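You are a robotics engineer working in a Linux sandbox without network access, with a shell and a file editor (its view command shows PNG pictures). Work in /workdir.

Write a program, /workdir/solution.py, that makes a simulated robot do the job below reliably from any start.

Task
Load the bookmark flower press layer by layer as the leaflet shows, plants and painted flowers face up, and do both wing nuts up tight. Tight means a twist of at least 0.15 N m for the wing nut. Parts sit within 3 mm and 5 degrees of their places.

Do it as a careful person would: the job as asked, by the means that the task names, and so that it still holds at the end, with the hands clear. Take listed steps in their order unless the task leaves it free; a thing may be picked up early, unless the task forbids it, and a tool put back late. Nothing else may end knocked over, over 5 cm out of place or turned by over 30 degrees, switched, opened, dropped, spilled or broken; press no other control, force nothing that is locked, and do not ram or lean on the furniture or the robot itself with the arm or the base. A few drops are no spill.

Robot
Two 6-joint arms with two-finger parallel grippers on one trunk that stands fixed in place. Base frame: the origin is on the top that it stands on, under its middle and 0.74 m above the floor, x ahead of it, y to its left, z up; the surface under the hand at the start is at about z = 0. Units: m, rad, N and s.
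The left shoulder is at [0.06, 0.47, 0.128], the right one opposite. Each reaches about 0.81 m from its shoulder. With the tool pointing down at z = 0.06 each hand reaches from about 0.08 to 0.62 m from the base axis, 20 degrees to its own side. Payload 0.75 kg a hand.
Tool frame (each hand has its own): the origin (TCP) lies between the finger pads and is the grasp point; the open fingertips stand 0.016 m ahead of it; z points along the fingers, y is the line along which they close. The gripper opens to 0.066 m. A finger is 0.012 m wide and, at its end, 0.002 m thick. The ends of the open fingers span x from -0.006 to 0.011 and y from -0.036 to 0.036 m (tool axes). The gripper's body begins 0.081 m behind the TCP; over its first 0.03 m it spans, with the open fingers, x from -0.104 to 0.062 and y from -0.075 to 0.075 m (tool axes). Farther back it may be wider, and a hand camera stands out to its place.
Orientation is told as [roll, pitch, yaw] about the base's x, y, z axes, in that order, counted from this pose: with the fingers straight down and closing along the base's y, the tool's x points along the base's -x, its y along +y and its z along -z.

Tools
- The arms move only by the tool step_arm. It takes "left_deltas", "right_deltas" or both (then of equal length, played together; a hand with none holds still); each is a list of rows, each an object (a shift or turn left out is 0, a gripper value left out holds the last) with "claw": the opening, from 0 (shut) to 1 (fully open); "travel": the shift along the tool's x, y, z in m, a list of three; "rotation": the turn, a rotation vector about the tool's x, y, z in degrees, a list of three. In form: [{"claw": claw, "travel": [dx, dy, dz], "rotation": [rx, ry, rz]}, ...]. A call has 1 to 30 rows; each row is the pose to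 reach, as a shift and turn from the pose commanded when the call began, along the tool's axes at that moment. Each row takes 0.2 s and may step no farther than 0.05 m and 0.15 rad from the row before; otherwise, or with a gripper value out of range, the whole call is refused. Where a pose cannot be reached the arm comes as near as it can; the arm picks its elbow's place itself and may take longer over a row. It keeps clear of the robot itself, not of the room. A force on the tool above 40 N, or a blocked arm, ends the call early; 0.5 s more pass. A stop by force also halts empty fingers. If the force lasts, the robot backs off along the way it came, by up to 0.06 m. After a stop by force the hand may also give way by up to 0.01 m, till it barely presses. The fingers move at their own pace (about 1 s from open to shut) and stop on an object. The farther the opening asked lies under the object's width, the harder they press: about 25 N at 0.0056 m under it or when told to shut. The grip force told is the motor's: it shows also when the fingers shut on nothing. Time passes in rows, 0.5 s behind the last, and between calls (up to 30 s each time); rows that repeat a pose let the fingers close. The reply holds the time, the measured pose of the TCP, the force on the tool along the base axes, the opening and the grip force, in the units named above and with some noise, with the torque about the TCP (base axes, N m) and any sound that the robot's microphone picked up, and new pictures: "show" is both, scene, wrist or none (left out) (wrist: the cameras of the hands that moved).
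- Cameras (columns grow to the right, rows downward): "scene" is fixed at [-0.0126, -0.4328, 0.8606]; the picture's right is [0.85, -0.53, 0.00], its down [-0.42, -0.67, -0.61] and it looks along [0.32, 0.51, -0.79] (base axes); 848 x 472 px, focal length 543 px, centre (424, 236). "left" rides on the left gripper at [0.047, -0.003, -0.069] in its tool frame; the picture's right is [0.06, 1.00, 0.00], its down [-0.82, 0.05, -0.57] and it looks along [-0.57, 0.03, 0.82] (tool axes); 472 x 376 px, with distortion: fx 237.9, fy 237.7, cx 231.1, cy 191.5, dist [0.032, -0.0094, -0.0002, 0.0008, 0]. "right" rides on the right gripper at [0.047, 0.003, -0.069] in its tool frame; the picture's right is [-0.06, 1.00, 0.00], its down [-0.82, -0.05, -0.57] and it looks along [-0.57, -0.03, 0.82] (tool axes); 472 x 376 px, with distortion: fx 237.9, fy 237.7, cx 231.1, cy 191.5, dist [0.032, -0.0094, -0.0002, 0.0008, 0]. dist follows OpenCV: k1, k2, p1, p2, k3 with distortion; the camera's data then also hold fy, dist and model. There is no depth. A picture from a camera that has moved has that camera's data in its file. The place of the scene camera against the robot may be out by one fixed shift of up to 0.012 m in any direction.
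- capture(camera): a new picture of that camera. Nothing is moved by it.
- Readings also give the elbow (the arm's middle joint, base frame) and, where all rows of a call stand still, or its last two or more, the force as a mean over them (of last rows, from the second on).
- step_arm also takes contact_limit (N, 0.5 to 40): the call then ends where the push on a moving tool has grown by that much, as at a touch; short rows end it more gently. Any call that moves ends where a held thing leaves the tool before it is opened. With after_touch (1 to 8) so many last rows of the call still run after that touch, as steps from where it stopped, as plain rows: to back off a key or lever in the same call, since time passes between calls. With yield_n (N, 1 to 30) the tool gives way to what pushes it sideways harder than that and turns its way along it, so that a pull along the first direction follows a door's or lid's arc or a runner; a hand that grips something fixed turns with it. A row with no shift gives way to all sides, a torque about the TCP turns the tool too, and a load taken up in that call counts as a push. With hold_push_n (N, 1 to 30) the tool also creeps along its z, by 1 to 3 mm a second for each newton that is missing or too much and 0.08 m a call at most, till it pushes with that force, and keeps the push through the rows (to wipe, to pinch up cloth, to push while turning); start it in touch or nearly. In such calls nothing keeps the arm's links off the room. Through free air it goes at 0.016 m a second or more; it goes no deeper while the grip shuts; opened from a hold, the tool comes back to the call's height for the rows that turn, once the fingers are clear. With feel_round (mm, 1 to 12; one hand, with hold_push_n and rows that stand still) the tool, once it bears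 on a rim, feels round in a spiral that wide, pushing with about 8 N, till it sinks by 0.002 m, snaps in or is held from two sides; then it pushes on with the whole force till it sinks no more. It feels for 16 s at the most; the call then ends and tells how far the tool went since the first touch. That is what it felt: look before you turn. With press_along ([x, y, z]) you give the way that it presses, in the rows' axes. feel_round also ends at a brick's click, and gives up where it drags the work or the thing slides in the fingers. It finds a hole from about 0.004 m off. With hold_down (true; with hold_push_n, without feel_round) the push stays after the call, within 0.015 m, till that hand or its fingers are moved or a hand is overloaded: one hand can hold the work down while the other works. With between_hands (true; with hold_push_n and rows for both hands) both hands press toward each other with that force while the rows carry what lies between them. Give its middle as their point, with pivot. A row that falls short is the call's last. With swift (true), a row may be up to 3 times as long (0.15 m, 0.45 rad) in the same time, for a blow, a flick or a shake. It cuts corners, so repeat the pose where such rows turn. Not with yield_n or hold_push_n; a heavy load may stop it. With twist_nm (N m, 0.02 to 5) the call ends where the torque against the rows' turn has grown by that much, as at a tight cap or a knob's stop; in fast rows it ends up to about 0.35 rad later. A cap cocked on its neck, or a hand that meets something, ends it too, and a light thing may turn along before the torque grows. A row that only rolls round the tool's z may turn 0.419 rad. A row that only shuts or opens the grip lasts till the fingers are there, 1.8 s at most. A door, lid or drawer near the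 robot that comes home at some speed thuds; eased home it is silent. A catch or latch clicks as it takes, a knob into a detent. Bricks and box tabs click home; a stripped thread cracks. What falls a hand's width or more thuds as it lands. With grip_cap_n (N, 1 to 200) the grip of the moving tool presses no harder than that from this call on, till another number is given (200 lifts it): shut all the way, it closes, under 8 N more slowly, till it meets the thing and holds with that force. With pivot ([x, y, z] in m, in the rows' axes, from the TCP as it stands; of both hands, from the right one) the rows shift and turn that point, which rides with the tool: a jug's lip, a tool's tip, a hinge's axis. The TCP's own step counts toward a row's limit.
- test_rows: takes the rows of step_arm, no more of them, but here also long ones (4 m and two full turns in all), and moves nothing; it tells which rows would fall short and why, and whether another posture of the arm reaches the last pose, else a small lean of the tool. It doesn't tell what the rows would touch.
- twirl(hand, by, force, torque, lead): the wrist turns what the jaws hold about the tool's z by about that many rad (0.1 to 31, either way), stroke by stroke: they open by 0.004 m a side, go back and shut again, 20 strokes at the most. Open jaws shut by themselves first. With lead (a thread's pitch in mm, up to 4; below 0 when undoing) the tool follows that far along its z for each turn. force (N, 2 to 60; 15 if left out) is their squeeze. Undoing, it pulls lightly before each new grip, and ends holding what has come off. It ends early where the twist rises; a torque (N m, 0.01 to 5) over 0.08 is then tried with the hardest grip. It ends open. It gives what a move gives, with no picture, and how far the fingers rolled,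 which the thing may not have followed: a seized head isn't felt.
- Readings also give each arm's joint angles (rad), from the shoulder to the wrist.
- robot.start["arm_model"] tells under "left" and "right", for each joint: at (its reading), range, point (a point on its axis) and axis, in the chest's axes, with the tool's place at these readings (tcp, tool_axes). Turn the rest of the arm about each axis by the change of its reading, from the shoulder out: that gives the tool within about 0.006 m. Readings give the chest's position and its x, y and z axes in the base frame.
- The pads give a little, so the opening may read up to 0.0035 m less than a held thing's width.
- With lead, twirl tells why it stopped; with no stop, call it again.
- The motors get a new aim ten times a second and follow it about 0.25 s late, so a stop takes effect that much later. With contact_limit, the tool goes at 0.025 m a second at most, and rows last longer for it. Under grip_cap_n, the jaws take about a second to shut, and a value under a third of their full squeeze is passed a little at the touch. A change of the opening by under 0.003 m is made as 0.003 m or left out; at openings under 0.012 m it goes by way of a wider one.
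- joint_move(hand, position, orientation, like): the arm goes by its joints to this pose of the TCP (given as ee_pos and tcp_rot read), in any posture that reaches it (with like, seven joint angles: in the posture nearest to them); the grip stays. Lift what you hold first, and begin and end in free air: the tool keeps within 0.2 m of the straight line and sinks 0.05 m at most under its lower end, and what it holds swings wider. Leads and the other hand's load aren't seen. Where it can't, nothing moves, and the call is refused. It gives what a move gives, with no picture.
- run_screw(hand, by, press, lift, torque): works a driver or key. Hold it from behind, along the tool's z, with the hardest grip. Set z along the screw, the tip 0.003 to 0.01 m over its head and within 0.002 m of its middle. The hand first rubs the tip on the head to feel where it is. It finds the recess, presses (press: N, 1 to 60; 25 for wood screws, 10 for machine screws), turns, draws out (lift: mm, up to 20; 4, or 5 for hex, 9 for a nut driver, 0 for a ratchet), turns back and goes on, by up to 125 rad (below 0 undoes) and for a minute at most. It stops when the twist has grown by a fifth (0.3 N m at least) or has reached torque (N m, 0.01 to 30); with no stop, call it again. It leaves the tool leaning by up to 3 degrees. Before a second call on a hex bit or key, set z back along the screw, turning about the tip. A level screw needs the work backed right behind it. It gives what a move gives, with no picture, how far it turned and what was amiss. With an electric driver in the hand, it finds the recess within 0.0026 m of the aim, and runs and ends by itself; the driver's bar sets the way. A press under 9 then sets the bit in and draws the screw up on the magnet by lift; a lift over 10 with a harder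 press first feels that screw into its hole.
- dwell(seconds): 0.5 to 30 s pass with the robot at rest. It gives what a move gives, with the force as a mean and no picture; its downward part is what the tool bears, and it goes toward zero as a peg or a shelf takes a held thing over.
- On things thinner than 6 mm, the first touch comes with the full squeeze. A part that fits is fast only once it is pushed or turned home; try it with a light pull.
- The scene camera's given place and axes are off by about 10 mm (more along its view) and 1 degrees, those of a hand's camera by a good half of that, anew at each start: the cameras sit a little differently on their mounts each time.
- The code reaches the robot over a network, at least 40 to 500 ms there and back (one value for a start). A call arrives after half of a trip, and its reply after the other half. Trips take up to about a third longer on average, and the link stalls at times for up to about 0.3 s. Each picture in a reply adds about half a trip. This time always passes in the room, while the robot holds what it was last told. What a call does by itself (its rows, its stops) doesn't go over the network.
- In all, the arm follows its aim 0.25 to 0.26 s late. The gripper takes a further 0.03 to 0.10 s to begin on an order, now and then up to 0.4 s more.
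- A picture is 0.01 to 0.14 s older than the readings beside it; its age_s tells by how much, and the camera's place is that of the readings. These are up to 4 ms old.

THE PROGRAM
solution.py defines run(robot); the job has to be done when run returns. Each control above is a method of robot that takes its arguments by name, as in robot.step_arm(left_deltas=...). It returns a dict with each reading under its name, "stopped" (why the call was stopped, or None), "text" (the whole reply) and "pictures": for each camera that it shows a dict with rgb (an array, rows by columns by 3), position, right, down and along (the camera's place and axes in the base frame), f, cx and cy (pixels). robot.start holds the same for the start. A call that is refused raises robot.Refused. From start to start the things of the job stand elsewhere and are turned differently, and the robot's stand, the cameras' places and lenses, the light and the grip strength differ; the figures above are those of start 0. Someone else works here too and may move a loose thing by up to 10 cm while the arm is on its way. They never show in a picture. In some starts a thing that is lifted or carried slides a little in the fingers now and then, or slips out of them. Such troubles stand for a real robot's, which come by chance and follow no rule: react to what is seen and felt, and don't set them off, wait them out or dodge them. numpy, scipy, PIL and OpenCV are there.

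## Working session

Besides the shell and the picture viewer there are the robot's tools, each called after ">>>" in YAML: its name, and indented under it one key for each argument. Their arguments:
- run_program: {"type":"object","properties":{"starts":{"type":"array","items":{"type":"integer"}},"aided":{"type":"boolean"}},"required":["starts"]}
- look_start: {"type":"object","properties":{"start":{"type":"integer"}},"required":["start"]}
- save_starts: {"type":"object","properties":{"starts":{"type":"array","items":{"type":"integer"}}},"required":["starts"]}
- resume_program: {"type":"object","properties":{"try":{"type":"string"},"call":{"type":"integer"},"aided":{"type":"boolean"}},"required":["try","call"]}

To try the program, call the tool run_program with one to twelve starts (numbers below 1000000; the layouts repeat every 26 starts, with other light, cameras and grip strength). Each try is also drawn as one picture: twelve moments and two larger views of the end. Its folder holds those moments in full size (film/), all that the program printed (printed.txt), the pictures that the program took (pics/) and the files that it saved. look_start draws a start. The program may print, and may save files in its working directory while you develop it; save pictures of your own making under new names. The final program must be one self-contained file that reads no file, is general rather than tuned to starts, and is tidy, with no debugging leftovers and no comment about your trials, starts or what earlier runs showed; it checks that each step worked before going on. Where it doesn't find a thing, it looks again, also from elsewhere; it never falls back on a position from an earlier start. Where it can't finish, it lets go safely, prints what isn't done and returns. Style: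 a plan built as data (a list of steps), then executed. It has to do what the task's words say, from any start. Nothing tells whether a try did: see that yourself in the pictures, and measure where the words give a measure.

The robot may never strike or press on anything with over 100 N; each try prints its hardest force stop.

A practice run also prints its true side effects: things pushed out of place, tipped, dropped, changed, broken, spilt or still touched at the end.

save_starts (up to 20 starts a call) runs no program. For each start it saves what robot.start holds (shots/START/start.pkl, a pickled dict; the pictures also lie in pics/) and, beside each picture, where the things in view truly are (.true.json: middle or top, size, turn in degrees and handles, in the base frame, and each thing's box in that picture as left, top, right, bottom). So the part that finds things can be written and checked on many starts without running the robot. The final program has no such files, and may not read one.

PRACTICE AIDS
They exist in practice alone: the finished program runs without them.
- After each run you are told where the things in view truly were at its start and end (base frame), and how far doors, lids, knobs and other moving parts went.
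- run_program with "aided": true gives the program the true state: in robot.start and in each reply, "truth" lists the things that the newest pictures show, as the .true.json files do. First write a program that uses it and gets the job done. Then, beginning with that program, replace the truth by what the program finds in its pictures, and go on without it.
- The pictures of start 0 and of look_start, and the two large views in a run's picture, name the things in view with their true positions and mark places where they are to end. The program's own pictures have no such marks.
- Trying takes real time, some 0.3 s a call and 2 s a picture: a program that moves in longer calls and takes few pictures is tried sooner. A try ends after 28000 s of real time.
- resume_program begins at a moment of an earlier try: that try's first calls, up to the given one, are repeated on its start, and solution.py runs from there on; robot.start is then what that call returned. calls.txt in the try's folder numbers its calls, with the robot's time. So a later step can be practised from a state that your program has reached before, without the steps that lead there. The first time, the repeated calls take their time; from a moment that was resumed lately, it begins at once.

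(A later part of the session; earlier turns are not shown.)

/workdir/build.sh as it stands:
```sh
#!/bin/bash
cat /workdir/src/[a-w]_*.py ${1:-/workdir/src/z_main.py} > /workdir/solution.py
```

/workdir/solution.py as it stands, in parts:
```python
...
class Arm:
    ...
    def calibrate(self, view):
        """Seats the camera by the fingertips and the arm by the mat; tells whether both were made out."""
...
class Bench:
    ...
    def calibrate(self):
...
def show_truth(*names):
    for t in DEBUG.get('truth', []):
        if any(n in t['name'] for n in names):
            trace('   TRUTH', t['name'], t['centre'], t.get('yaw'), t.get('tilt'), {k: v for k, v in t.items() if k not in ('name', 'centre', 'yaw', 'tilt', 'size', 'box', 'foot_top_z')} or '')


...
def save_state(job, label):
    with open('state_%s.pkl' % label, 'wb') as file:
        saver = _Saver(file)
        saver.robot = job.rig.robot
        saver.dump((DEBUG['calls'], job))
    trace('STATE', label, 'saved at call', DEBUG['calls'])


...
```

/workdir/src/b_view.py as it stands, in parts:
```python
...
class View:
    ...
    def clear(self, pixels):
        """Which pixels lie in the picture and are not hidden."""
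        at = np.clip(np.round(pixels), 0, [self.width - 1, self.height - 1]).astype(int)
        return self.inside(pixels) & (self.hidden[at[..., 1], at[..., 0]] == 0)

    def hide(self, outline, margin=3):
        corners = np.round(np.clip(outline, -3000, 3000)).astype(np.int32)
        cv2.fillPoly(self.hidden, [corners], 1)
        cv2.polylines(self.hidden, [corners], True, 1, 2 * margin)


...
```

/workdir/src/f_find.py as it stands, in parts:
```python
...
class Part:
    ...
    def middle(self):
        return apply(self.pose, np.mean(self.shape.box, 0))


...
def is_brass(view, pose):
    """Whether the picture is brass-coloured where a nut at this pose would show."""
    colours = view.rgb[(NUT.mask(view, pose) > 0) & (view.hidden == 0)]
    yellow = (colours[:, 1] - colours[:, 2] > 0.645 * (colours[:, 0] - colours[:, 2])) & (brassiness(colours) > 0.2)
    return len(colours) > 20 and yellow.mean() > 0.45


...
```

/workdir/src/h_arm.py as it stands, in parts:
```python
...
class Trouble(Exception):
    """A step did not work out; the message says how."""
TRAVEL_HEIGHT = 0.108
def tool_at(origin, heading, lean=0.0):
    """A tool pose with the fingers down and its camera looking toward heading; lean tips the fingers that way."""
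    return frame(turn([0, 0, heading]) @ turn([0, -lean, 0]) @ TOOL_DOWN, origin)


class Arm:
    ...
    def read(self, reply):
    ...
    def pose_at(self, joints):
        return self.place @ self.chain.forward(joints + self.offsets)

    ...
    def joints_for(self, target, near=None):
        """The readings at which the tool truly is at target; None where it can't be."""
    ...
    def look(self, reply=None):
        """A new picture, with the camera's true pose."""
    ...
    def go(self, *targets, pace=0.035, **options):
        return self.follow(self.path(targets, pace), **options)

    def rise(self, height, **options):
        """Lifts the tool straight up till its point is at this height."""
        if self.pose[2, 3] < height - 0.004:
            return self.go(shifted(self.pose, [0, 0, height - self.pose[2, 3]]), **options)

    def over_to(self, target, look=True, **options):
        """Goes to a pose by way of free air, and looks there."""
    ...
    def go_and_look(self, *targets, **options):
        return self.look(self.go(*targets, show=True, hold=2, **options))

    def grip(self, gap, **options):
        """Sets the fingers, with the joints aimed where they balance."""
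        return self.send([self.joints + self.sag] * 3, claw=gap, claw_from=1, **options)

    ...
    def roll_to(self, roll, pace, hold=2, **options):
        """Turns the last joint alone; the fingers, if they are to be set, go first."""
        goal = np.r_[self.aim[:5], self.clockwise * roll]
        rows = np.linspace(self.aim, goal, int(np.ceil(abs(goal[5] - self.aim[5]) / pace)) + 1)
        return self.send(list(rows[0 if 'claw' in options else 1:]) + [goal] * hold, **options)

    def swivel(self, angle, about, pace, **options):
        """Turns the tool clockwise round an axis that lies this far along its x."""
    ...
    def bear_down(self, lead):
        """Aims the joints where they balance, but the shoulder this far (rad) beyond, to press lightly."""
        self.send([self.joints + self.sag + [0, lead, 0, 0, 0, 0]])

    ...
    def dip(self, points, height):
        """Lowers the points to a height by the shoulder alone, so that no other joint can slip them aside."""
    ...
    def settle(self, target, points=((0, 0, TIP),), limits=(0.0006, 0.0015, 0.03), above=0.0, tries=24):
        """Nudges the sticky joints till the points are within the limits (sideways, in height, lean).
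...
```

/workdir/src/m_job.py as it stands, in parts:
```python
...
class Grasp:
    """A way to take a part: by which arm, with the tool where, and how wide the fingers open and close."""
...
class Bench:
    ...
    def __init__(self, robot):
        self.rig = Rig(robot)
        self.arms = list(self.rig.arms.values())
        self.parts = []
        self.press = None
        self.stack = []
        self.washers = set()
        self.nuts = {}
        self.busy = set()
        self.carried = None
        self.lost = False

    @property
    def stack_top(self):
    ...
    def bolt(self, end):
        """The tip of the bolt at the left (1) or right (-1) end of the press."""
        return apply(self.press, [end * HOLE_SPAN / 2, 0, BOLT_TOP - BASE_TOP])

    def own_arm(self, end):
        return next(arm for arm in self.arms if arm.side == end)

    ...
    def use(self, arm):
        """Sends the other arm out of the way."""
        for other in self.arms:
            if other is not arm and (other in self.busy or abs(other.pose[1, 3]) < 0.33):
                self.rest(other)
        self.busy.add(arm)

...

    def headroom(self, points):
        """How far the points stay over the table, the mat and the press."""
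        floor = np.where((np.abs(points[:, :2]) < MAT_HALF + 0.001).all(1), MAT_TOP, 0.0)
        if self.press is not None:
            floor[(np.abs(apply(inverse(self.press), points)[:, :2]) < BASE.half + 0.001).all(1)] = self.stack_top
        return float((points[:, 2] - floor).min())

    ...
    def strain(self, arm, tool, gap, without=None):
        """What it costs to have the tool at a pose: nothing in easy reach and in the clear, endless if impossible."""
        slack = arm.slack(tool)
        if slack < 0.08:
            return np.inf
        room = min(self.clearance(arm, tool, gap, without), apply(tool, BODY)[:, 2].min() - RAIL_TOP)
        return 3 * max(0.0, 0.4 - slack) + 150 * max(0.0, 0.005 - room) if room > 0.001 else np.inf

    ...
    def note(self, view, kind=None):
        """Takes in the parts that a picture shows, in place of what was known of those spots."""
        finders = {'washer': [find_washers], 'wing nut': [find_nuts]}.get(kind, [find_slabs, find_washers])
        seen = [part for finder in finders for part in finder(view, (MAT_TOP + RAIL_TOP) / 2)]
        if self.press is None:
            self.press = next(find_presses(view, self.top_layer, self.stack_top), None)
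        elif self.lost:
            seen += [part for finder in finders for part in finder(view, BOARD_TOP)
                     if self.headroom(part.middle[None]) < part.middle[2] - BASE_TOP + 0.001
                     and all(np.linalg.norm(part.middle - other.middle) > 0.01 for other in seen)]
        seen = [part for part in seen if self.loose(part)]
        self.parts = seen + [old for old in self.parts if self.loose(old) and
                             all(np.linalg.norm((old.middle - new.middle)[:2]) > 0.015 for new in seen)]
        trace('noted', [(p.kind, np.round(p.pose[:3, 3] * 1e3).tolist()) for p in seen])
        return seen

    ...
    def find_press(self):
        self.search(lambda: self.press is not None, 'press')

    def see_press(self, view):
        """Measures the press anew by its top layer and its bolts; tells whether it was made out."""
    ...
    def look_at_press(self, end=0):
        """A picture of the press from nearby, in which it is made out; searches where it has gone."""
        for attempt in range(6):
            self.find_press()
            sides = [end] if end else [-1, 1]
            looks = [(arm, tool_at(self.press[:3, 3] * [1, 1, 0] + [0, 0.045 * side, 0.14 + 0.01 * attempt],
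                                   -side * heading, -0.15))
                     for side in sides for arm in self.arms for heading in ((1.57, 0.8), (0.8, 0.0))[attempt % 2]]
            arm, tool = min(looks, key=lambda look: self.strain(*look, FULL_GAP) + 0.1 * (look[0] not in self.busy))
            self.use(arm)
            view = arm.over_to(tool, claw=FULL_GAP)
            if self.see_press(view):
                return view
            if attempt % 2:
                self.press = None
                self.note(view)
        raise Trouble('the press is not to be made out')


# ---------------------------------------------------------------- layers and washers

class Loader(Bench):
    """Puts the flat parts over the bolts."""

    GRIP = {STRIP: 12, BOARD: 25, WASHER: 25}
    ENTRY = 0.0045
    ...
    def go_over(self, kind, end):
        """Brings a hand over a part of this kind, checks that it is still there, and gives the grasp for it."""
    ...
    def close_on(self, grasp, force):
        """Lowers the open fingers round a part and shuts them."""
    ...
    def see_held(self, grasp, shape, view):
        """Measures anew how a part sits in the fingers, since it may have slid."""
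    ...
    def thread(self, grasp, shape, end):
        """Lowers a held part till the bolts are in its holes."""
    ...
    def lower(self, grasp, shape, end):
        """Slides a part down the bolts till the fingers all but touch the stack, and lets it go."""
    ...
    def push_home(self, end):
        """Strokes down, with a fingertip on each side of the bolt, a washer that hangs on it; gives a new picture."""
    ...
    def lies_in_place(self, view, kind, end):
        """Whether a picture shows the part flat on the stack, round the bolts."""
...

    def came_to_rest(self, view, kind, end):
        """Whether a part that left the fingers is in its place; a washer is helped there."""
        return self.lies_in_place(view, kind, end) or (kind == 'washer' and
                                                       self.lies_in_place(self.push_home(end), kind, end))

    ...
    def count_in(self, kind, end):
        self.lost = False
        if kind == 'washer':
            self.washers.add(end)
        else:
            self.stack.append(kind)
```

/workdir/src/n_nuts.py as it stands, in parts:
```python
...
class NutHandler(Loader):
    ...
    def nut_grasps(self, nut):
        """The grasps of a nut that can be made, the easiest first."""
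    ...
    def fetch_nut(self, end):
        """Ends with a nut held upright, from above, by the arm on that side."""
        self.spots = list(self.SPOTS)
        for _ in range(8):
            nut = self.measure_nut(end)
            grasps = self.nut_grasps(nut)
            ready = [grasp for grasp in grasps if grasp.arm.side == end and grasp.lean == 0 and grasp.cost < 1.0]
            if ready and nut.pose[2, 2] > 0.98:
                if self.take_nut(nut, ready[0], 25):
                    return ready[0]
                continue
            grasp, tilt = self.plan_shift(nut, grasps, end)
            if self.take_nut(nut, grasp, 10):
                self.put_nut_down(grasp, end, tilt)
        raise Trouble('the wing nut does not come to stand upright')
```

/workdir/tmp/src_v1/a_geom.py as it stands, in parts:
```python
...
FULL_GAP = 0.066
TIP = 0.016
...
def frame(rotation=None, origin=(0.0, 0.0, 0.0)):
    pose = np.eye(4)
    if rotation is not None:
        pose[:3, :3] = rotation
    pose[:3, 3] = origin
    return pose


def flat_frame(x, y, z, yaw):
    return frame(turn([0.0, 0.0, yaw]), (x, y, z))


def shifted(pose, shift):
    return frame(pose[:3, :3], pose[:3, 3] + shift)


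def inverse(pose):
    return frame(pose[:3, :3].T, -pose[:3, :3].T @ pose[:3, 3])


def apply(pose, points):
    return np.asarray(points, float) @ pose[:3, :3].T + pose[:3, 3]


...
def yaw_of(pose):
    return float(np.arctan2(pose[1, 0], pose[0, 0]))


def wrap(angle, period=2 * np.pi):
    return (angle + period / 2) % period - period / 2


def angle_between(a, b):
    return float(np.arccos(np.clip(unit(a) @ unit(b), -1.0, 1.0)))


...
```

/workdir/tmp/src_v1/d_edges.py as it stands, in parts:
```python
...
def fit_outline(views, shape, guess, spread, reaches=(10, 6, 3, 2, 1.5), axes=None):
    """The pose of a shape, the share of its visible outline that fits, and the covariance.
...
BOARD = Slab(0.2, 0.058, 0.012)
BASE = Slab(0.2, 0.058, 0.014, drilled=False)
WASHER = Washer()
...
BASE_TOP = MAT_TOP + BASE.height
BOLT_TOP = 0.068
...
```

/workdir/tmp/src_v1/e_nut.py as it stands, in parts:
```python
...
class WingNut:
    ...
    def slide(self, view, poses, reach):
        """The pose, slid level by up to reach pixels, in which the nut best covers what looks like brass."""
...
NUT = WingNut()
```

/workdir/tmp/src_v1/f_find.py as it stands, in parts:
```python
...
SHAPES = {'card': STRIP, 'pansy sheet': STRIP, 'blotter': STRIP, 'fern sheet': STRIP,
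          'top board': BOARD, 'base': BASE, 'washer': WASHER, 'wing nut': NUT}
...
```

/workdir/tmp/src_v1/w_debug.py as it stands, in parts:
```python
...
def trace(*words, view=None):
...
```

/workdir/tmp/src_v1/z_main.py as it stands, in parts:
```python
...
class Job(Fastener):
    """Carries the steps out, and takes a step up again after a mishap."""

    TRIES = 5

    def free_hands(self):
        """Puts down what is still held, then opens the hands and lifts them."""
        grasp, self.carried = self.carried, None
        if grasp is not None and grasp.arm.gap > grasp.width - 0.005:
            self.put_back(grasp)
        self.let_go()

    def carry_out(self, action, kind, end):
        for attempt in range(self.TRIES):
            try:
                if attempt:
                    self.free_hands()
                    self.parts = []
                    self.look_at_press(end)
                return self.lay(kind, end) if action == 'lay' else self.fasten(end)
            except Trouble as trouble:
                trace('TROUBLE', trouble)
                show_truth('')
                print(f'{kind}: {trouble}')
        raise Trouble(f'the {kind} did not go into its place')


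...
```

```bash
cd /workdir; python - <<'EOF'
def sub(path, old, new, count=1):
    s=open(path).read()
    assert s.count(old)>=1, (path, old)
    open(path,'w').write(s.replace(old,new,count))
def between(path, a, b, new):
    s=open(path).read()
    i=s.index(a); j=s.index(b,i) if b else len(s)
    open(path,'w').write(s[:i]+new+s[j:])
p='src/m_job.py'
sub(p,"        self.lost = False\n\n    @property","        self.retrying = False\n\n    @property")
sub(p,"""        elif self.lost:
            seen += [part for finder in finders for part in finder(view, BOARD_TOP)
                     if self.headroom(part.middle[None]) < part.middle[2] - BASE_TOP + 0.001
                     and all(""","""        elif self.retrying:
            seen += [part for finder in finders for part in finder(view, BOARD_TOP)
                     if self.over_press(part.middle, 0.02) and all(""")
sub(p,"""    def headroom(self, points):""","""    def over_press(self, points, margin):
        return (np.abs(apply(inverse(self.press), points)[..., :2]) < BASE.half + margin).all(-1)

    def headroom(self, points):""")
sub(p,"floor[(np.abs(apply(inverse(self.press), points)[:, :2]) < BASE.half + 0.001).all(1)] = self.stack_top","floor[self.over_press(points, 0.001)] = self.stack_top")
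between(p,"    def came_to_rest",None,'''    def count_in(self, view, kind, end):
        """Counts a part as done if it lies in its place, a washer also after some help; tells whether it does."""
        if kind == 'washer' and not self.lies_in_place(view, kind, end):
            view = self.push_home(end)
        if not self.lies_in_place(view, kind, end):
            return False
        if kind == 'washer':
            self.washers.add(end)
        else:
            self.stack.append(kind)
        self.see_press(view)
        return True

    def lay(self, kind, end):
        """Puts a layer over both bolts, or a washer over the bolt at this end."""
        if self.retrying and self.count_in(self.take_stock(kind, end), kind, end):
            return
        shape = SHAPES[kind]
        self.find_press()
        grasp = self.go_over(kind, end)
        arm = grasp.arm
        self.close_on(grasp, self.GRIP[shape])
        self.carried = grasp
        self.see_held(grasp, shape, arm.go_and_look(shifted(arm.pose, [0, 0, 0.025]), pace=0.008))
        self.thread(grasp, shape, end)
        self.carried = None
        self.lower(grasp, shape, end)
        view = arm.go_and_look(shifted(arm.pose, [0, 0, TRAVEL_HEIGHT - arm.pose[2, 3]]), pace=0.015)
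        if not self.count_in(view, kind, end):
            raise Trouble(f'the {kind} does not lie in its place')
''')
sub(p,"""        raise Trouble('the press is not to be made out')
""","""        raise Trouble('the press is not to be made out')

    def take_stock(self, kind, end):
        \"\"\"After a mishap: forgets where the loose parts lay, and gives a new picture of the press.\"\"\"
        self.parts = []
        view = self.look_at_press(end)
        self.note(view, kind)
        return view
""")
p='src/n_nuts.py'
sub(p,"""            grasps = self.nut_grasps(nut)
            ready""","""            if nut.pose[2, 2] > 0.995 and min(np.linalg.norm((nut.middle - self.bolt(e))[:2]) for e in (-1, 1)) < 0.003:
                raise Trouble('the wing nut stands on a bolt already')
            grasps = self.nut_grasps(nut)
            ready""")
EOF
cat > src/o_screw.py <<'EOF'


# ---------------------------------------------------------------- doing the wing nuts up

class Screwed:
    """A wing nut on its bolt: the arm that turns it, its pose, and the angle it has been turned by."""

    PITCH = 0.001
    FREE_HEIGHT = BOLT_TOP - 0.0018

    def __init__(self, arm, pose):
        self.arm, self.pose = arm, flat_frame(*pose[:3, 3], yaw_of(pose))
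        self.turned = max(0.0, 2 * np.pi * (self.FREE_HEIGHT - pose[2, 3]) / self.PITCH)

    def turn(self, angle):
        self.turned += angle
        self.pose = self.pose @ flat_frame(0, 0, -self.PITCH * angle / (2 * np.pi), -angle)


class Fastener(NutHandler):
    """Starts a wing nut on its bolt, then runs it down and tightens it while the other hand holds the press.

    The nut is run down by the ends of its wings. That grip twists out before the nut is tight, so for the
    last part the fingers stand between the wings and push their faces.
    """

    PUSH_GAP, CLEAR_GAP, FINGER_MIDDLE, PUSH_ANGLE = 0.018, 0.043, 0.002, 0.75
    TOOL_OVER_NUT = 0.0208
    ROLL, FAST, SLOW = 2.6, 0.41, 0.14
    SQUARE = 0.035
    SNUG, TIGHT = 0.12, 0.36

    def over_bolt(self, arm, end, roll):
        """The tool straight down over a bolt, with its last joint at this angle."""
        place = (*self.bolt(end)[:2], 0.09)
        joints = arm.joints_for(tool_at(place, 0.0))
        if joints is None:
            raise Trouble(f'the {arm.hand} hand cannot reach its bolt')
        joints[5] = arm.clockwise * roll
        return tool_at(place, yaw_of(arm.pose_at(joints)) + np.pi)

    def set_on_bolt(self, grasp, end):
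        """Lowers a held nut onto the bolt's tip; tells whether it sits there, and square."""
        arm = grasp.arm

        def tool(bottom):
            yaw = yaw_of(self.over_bolt(arm, end, -self.ROLL) @ grasp.held)
            return flat_frame(*self.bolt(end)[:2], bottom, yaw) @ inverse(grasp.held)

        if angle_between(grasp.held[:3, 2], [0, 0, -1]) > 0.09:
            raise Trouble('the wing nut has tipped in the fingers')
        view = arm.over_to(tool(BOLT_TOP + 0.035))
        self.see_held(grasp, NUT, view)
        NUT.hide(view, view.tool @ grasp.held)
        if not self.see_press(view):
            raise Trouble('the press is not where it was')
        self.see_held(grasp, NUT, arm.go_and_look(tool(BOLT_TOP + 0.007), pace=0.008))
        for _ in range(3):
            mouths = apply(grasp.held, NUT.mouths())
            arm.settle(tool(BOLT_TOP), mouths, (0.0005, 0.0015, 0.018), above=0.004)
            if self.see_held(grasp, NUT, arm.look()) < 0.0006:
                break
        arm.dip(mouths, Screwed.FREE_HEIGHT)
        self.see_held(grasp, NUT, arm.look())
        pose = arm.pose @ grasp.held
        error = pose[:3, 3] - self.bolt(end)
        trace('dipped', error * 1e3, pose[:2, 2] * 1e3, arm.force)
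        return error[2] < -0.0007 and np.linalg.norm(error[:2]) < 0.002 and np.linalg.norm(pose[:2, 2]) < self.SQUARE

    def start_nut(self, grasp, end):
        """Sets a held nut on its bolt, gives it most of a turn and lets go."""
        arm = grasp.arm
        self.use(arm)
        for _ in range(5):
            if self.set_on_bolt(grasp, end):
                self.carried, self.brought, before = None, grasp, arm.roll
                self.see_held(grasp, NUT, arm.look(arm.roll_to(self.ROLL, 0.25, show=True)))
                nut = self.nuts[end] = Screwed(arm, arm.pose @ grasp.held)
                nut.turned = arm.roll - before
                trace('started', (nut.pose[:3, 3] - self.bolt(end)) * 1e3, (arm.pose @ grasp.held)[:2, 2] * 1e3, arm.force, arm.twist)
                arm.grip(self.CLEAR_GAP)
                return nut
            arm.rise(arm.pose[2, 3] + 0.012, pace=0.004)
        raise Trouble('the wing nut does not go onto its bolt')

    def steady_press(self, end):
        """The hand on the other side takes the top board by its end."""
        arm = self.own_arm(-end)
        top = shifted(self.press, [0, 0, self.stack_top - BASE_TOP]) @ flat_frame(0, 0, 0, (end < 0) * np.pi)
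        tools = [top @ tool_at((-0.075, 0, -0.009), 0.0, lean) @ frame(None, (-0.003, 0, 0.004 - TIP))
                 for lean in (0.75, 0.6, 0.45)]
        tool = min(tools, key=lambda pose: self.strain(arm, pose, FULL_GAP, 'press'))
        self.busy.add(arm)
        before = self.press
        if not self.see_press(arm.over_to(shifted(tool, [0, 0, 0.035]), claw=FULL_GAP)):
            raise Trouble('the press is not where it was')
        moved = self.press @ inverse(before)
        self.close_on(Grasp(arm, moved @ tool, moved @ top, 2 * BOARD.half[1], FULL_GAP), 25)
        arm.bear_down(0.015)

    @staticmethod
    def see_nut_on_bolt(views, guess):
        """The pose of a nut that stands on a bolt near the guess; None where there is none."""
        spread = np.array([0.002, 0.002, 0.0015, 0.004, 0.004, 0.15])
        fits = [fit_outline(views, NUT, guess, spread, (6, 4, 3, 2, 2))[:2]]
        turned = [guess @ flat_frame(0, 0, 0, yaw) for yaw in np.arange(0, np.pi, 0.1)]
        for view in views[::-1]:
            if max(fit[1] for fit in fits) < 0.7:
                fits.append(fit_outline(views, NUT, NUT.slide(view, turned, 25), 2 * spread, (6, 4, 3, 2, 2))[:2])
        pose, share = max(fits, key=lambda fit: fit[1])
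        trace('on bolt', pose[:3, 3] * 1e3, 'off', (pose - guess)[:3, 3] * 1e3, '%.0f' % np.degrees(wrap(yaw_of(pose) - yaw_of(guess), np.pi)), ['%.2f' % fit[1] for fit in fits])
        return flat_frame(*pose[:3, 3], yaw_of(pose)) if share > 0.45 and is_brass(views[-1], pose) else None

    def come_round(self, nut, across, lowest, offset=0.0):
        """Opens the hand and winds it round to the first angle above lowest at which it meets the wings.

        across is the angle from the wings to the tool's x, and offset where along that x the nut is to be.
        """
        arm = nut.arm
        first = arm.look()
        for _ in range(3):
            roll = lowest + (arm.roll + yaw_of(arm.pose) - yaw_of(nut.pose) - across - lowest) % np.pi
            view = arm.look(arm.roll_to(roll, self.FAST, claw=self.CLEAR_GAP, show=True))
            pose = self.see_nut_on_bolt([first, view], nut.pose)
            if pose is None:
                first = arm.look(arm.roll_to(roll - 2 * np.sign(roll), self.FAST, show=True))
                continue
            nut.pose = pose
            askew = wrap(yaw_of(pose) + across - yaw_of(arm.pose), np.pi)
            if abs(askew) < 0.15:
                tool = tool_at(pose[:3, 3] + [0, 0, self.TOOL_OVER_NUT], yaw_of(arm.pose) + np.pi + askew)
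                aim = arm.aim
                arm.settle(tool @ frame(None, (-offset, 0, 0)), [(0, 0, 0.009)], (0.0013, 0.002, 0.05), tries=8)
                if arm.aim is not aim:
                    arm.bear_down(0.0)
                return
        raise Trouble('the wing nut does not stand on its bolt')

    def stroke(self, nut, angle, pace, **options):
        """Shuts the fingers on the ends of the wings and turns them; tells whether the nut went along freely."""
        arm, before = nut.arm, nut.arm.roll
        try:
            arm.roll_to(before + angle, pace, hold=1, claw=0.0, **options)
            free = abs(arm.gap - self.WIDTH) < 0.004
        except Trouble:
            free = False
        nut.turn(arm.roll - before)
        trace('stroke', '%.2f of %.2f' % (arm.roll - before, angle), 'turned %.1f' % nut.turned, free, 'twist %.2f' % arm.twist, 'gap %.1f' % (arm.gap * 1e3), arm.force)
        if not free:
            arm.grip(self.CLEAR_GAP)
        return free

    def run_down(self, nut):
        """Turns a nut till it bears; tells whether it is then down on its washer, rather than jammed higher up."""
        seat, stopped_at = self.stack_top + WASHER.height, -np.inf
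        for _ in range(30):
            self.come_round(nut, np.pi / 2, -self.ROLL)
            wary = nut.turned < max(10, stopped_at + 1) or nut.pose[2, 3] < seat + 0.001
            if not self.stroke(nut, self.ROLL - nut.arm.roll, self.SLOW if wary else self.FAST, twist_nm=self.SNUG):
                if nut.pose[2, 3] < seat + 0.0015:
                    return True
                if nut.turned < stopped_at + 1:
                    return False
                stopped_at = nut.turned
        raise Trouble('the wing nut does not run down')

    def back_off(self, nut, end):
        """Unscrews a jammed nut and lifts it off its bolt; gives the grasp on it."""
        arm, grasp = nut.arm, self.brought
        for _ in range(20):
            self.come_round(nut, np.pi / 2, self.ROLL + 0.2 - np.pi)
            angle = arm.roll + self.ROLL
            if -0.5 < nut.turned - angle < 1.5:
                angle = nut.turned - 1.5
            if self.stroke(nut, -angle, 0.25) and nut.turned < 0:
                grasp.held = inverse(arm.pose) @ nut.pose
                self.carried = grasp
                del self.nuts[end]
                arm.rise(arm.pose[2, 3] + 0.012, pace=0.003)
                self.own_arm(-end).grip(FULL_GAP)
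                self.see_held(grasp, NUT, arm.look())
                return grasp
        raise Trouble('the jammed wing nut does not come off')

    def wrench(self, arm):
        """Turns on in small steps till the twist is reached; gives the twist that the nut has borne twice."""
        twists = [0.0, 0.0]
        while min(twists[-2:]) < self.TIGHT and len(twists) < 20 and arm.roll < self.ROLL + 0.3:
            arm.swivel(0.03 if twists[-1] < self.TIGHT else 0.002, self.FINGER_MIDDLE, 0.015)
            twists.append(arm.twist)
            trace('wrench', 'roll %.3f' % arm.roll, 'lag', (arm.aim - arm.joints) * 1e3, 'twist %.2f' % arm.twist, 'gap %.1f' % (arm.gap * 1e3), arm.force)
        return min(twists[-2:])

    def tighten(self, nut):
        """Pushes the faces of the wings round till the nut is tight; gives the twist."""
        arm = nut.arm
        for _ in range(8):
            self.come_round(nut, 0.0, -self.ROLL, self.FINGER_MIDDLE)
            arm.grip(self.PUSH_GAP)
            before = arm.roll
            try:
                arm.swivel(self.ROLL - before, self.FINGER_MIDDLE, 0.06, twist_nm=self.SNUG)
                bears = arm.twist > self.SNUG + 0.05
            except Trouble:
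                bears = True
            twist = self.wrench(arm) if bears else 0.0
            nut.turn(max(0.0, arm.roll - before - self.PUSH_ANGLE))
            trace('pushed', '%.2f' % (arm.roll - before), twist)
            arm.grip(self.CLEAR_GAP)
            if twist >= self.TIGHT:
                return twist
        raise Trouble('the wing nut does not come tight')

    def return_to_nut(self, end):
        """Looks whether a nut stands on this bolt, and if so brings the open hand down round it."""
        arm, known = self.own_arm(end), self.nuts.pop(end, None)
        self.use(arm)
        for rolls in ((-1.5, 1.5), (-2.5, 0.5))[:2 if known else 1]:
            views = [arm.over_to(shifted(self.over_bolt(arm, end, rolls[0]), [0, 0, 0.02]), claw=self.CLEAR_GAP),
                     arm.look(arm.roll_to(rolls[1], self.FAST, show=True))]
            guess = known.pose if known else flat_frame(*self.bolt(end)[:2], Screwed.FREE_HEIGHT, 0.0)
            pose = self.see_nut_on_bolt(views, guess)
            if pose is not None:
                nut = self.nuts[end] = known or Screwed(arm, pose)
                nut.pose = pose
                arm.go(frame(arm.pose[:3, :3], pose[:3, 3] + [0, 0, self.TOOL_OVER_NUT]), pace=0.006)
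                arm.bear_down(0.0)
                return nut
        return None

    def let_go(self):
        """Opens both hands where they are and lifts them clear."""
        for arm in self.arms:
            arm.grip(FULL_GAP)
        for arm in self.arms:
            arm.rise(TRAVEL_HEIGHT + 0.01, pace=0.015)

    def fasten(self, kind, end):
        """Does the wing nut at this end up tight, fetching it first if it is not on its bolt yet."""
        if self.retrying:
            self.take_stock(kind, end)
        nut = self.return_to_nut(end) if self.retrying or end in self.nuts else None
        nut = nut or self.start_nut(self.fetch_nut(end), end)
        for _ in range(4):
            self.steady_press(end)
            if self.run_down(nut):
                twist = self.tighten(nut)
                self.let_go()
                self.see_press(nut.arm.look())
                print(f'The {nut.arm.hand} wing nut is tight with {twist:.2f} N m.')
                return
            nut = self.start_nut(self.back_off(nut, end), end)
        raise Trouble('the wing nut jams on its bolt')
EOF
python - <<'EOF'
def sub(path, old, new, count=1):
    s=open(path).read()
    assert s.count(old)>=1, (path, old)
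    open(path,'w').write(s.replace(old,new,count))
p='src/z_main.py'
sub(p,"""                if attempt:
                    self.free_hands()
                    self.parts = []
                    self.look_at_press(end)
                return self.lay(kind, end) if action == 'lay' else self.fasten(end)
""","""                self.retrying = attempt > 0
                if self.retrying:
                    self.free_hands()
                return getattr(self, action)(kind, end)
""")
sub(p,"TRIES = 5","TRIES = 7")
sub('src/m_job.py',"        self.carried = None\n        self.retrying","        self.carried = self.brought = None\n        self.retrying")
EOF
ls exp; cat exp/$(ls exp | tail -1) | head -40; grep -n "stopped in row" runs/019_start19/trace.txt | cut -c1-400 | head -5
```

```text
e10.py
e11.py
e12.py
e13.py
e2.py
e3.py
e4.py
e5.py
e6.py
e7.py
e8.py
e9.py

def run(robot):
    job=load_state(robot,'/workdir/runs/012_start3/state_turned.pkl')
    grasp=job.grasp; arm=grasp.arm; end=-1; rig=job.rig
    def log(tag):
        trace(tag,(arm.pose[:3,3]-job.bolt(end))*1e3,'axis',arm.pose[:3,2]*1e3,'q6 %.3f'%arm.joints[5],'gap %.1f'%(arm.gap*1e3),arm.force)
    log('start')
    for k in range(4):
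        r=rig.call('twirl',hand='right',by=6.28 if k==0 else 20,force=15,torque=.25,lead=1.0)
        trace(r['text']); log('twirled'); 
        arm.aim=arm.joints+arm.sag
        arm.look(rig.call('capture',camera='right')); show_truth('nut','base')
307:c255 t470 NOTE step_arm stopped in row 7 (left hand): the held thing left the tool; the commanded pose is now the measured one ['stopped in row 7 (left hand): the held thing left the tool; the commanded pose is now the measured one']
308:c255 t470 TROUBLE the left arm stopped: stopped in row 7 (left hand): the held thing left the tool; the commanded pose is now the measured one
510:c453 t920 NOTE step_arm stopped in row 4 (right hand): the torque grew by the amount asked; the commanded pose is now the measured one ['stopped in row 4 (right hand): the torque grew by the amount asked; the commanded pose is now the measured one']
511:c453 t920 spin the right arm stopped: stopped in row 4 (right hand): the torque grew by the amount asked; the commanded pose is now the measured one
516:c457 t926 NOTE step_arm stopped in row 2 (right hand): the held thing left the tool; the commanded pose is now the measured one ['stopped in row 2 (right hand): the held thing left the tool; the commanded pose is now the measured one']
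```

```bash
cd /workdir; cat > exp/e14.py <<'EOF'


class Exp(Fastener):
    force_tilt = np.zeros(3)
    SQUARE = 0.3

    def set_on_bolt(self, grasp, end):
        arm = grasp.arm

        def tool(bottom):
            yaw = yaw_of(self.over_bolt(arm, end, -self.ROLL) @ grasp.held)
            return flat_frame(*self.bolt(end)[:2], bottom, yaw) @ frame(turn(self.force_tilt)) @ inverse(grasp.held)

        trace('in-hand tilt', angle_between(grasp.held[:3, 2], [0, 0, -1]), grasp.held[:3, 3] * 1e3)
        view = arm.over_to(tool(BOLT_TOP + 0.035))
        self.see_held(grasp, NUT, view)
        NUT.hide(view, view.tool @ grasp.held)
        if not self.see_press(view):
            raise Trouble('the press is not where it was')
        self.see_held(grasp, NUT, arm.go_and_look(tool(BOLT_TOP + 0.007), pace=0.008))
        for _ in range(3):
            mouths = apply(grasp.held, NUT.mouths())
            arm.settle(tool(BOLT_TOP), mouths, (0.0005, 0.0015, 0.018), above=0.004)
            if self.see_held(grasp, NUT, arm.look()) < 0.0006:
                break
        arm.dip(mouths, Screwed.FREE_HEIGHT)
        self.see_held(grasp, NUT, arm.look())
        pose = arm.pose @ grasp.held
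        error = pose[:3, 3] - self.bolt(end)
        trace('dipped', error * 1e3, pose[:2, 2] * 1e3, 'TILT %.1f' % np.degrees(np.linalg.norm(pose[:2, 2])), arm.force)
        return error[2] < -0.0005 and np.linalg.norm(error[:2]) < 0.0025

    def run_some(self, nut, most):
        stopped_at = -np.inf
        while nut.turned < most:
            self.come_round(nut, np.pi / 2, -self.ROLL)
            wary = nut.turned < max(10, stopped_at + 1)
            if not self.stroke(nut, self.ROLL - nut.arm.roll, self.SLOW if wary else self.FAST, twist_nm=self.SNUG):
                if nut.turned < stopped_at + 1:
                    return False
                stopped_at = nut.turned
        return True


def run(robot):
    job = Exp(robot)
    rng = np.random.default_rng(int(abs(robot.start['left_contact_force'][0] * 10 + robot.start['pictures']['left']['rgb'].sum())))
    end = int(rng.choice([-1, 1]))
    try:
        job.calibrate()
        for step in (('top board', 0), ('washer', end), ('washer', -end)):
            trace('=== STEP', step)
            job.lay(*step)
            show_truth('press', step[0])
        trace('=== STEP nut', end)
        grasp = job.fetch_nut(end)
        save_state(job, 'fetched')
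        for cycle, tilt in enumerate((rng.uniform(2, 6), rng.uniform(0, 3.5))):
            angle = rng.uniform(0, 2 * np.pi)
            job.force_tilt = np.radians(tilt) * np.array([np.cos(angle), np.sin(angle), 0])
            trace('=== CYCLE', cycle, 'forced %.1f' % tilt, 'about %.0f' % np.degrees(angle))
            nut = job.start_nut(grasp, end)
            job.steady_press(end)
            free = job.run_some(nut, 10 if cycle == 0 else 14)
            trace('RESULT', 'free' if free else 'JAM', '%.1f' % nut.turned)
            show_truth('nut', 'base')
            if cycle == 0:
                grasp = job.back_off(nut, end)
                show_truth('nut', 'base')
    except Trouble as trouble:
        trace('TROUBLE', trouble)
        show_truth('')
        print(trouble)
    save_state(job, 'end')
EOF
./build.sh exp/e14.py; python -c "
import ast;ast.parse(open('solution.py').read()); exec(open('solution.py').read())"
```

```text
(no output)
```

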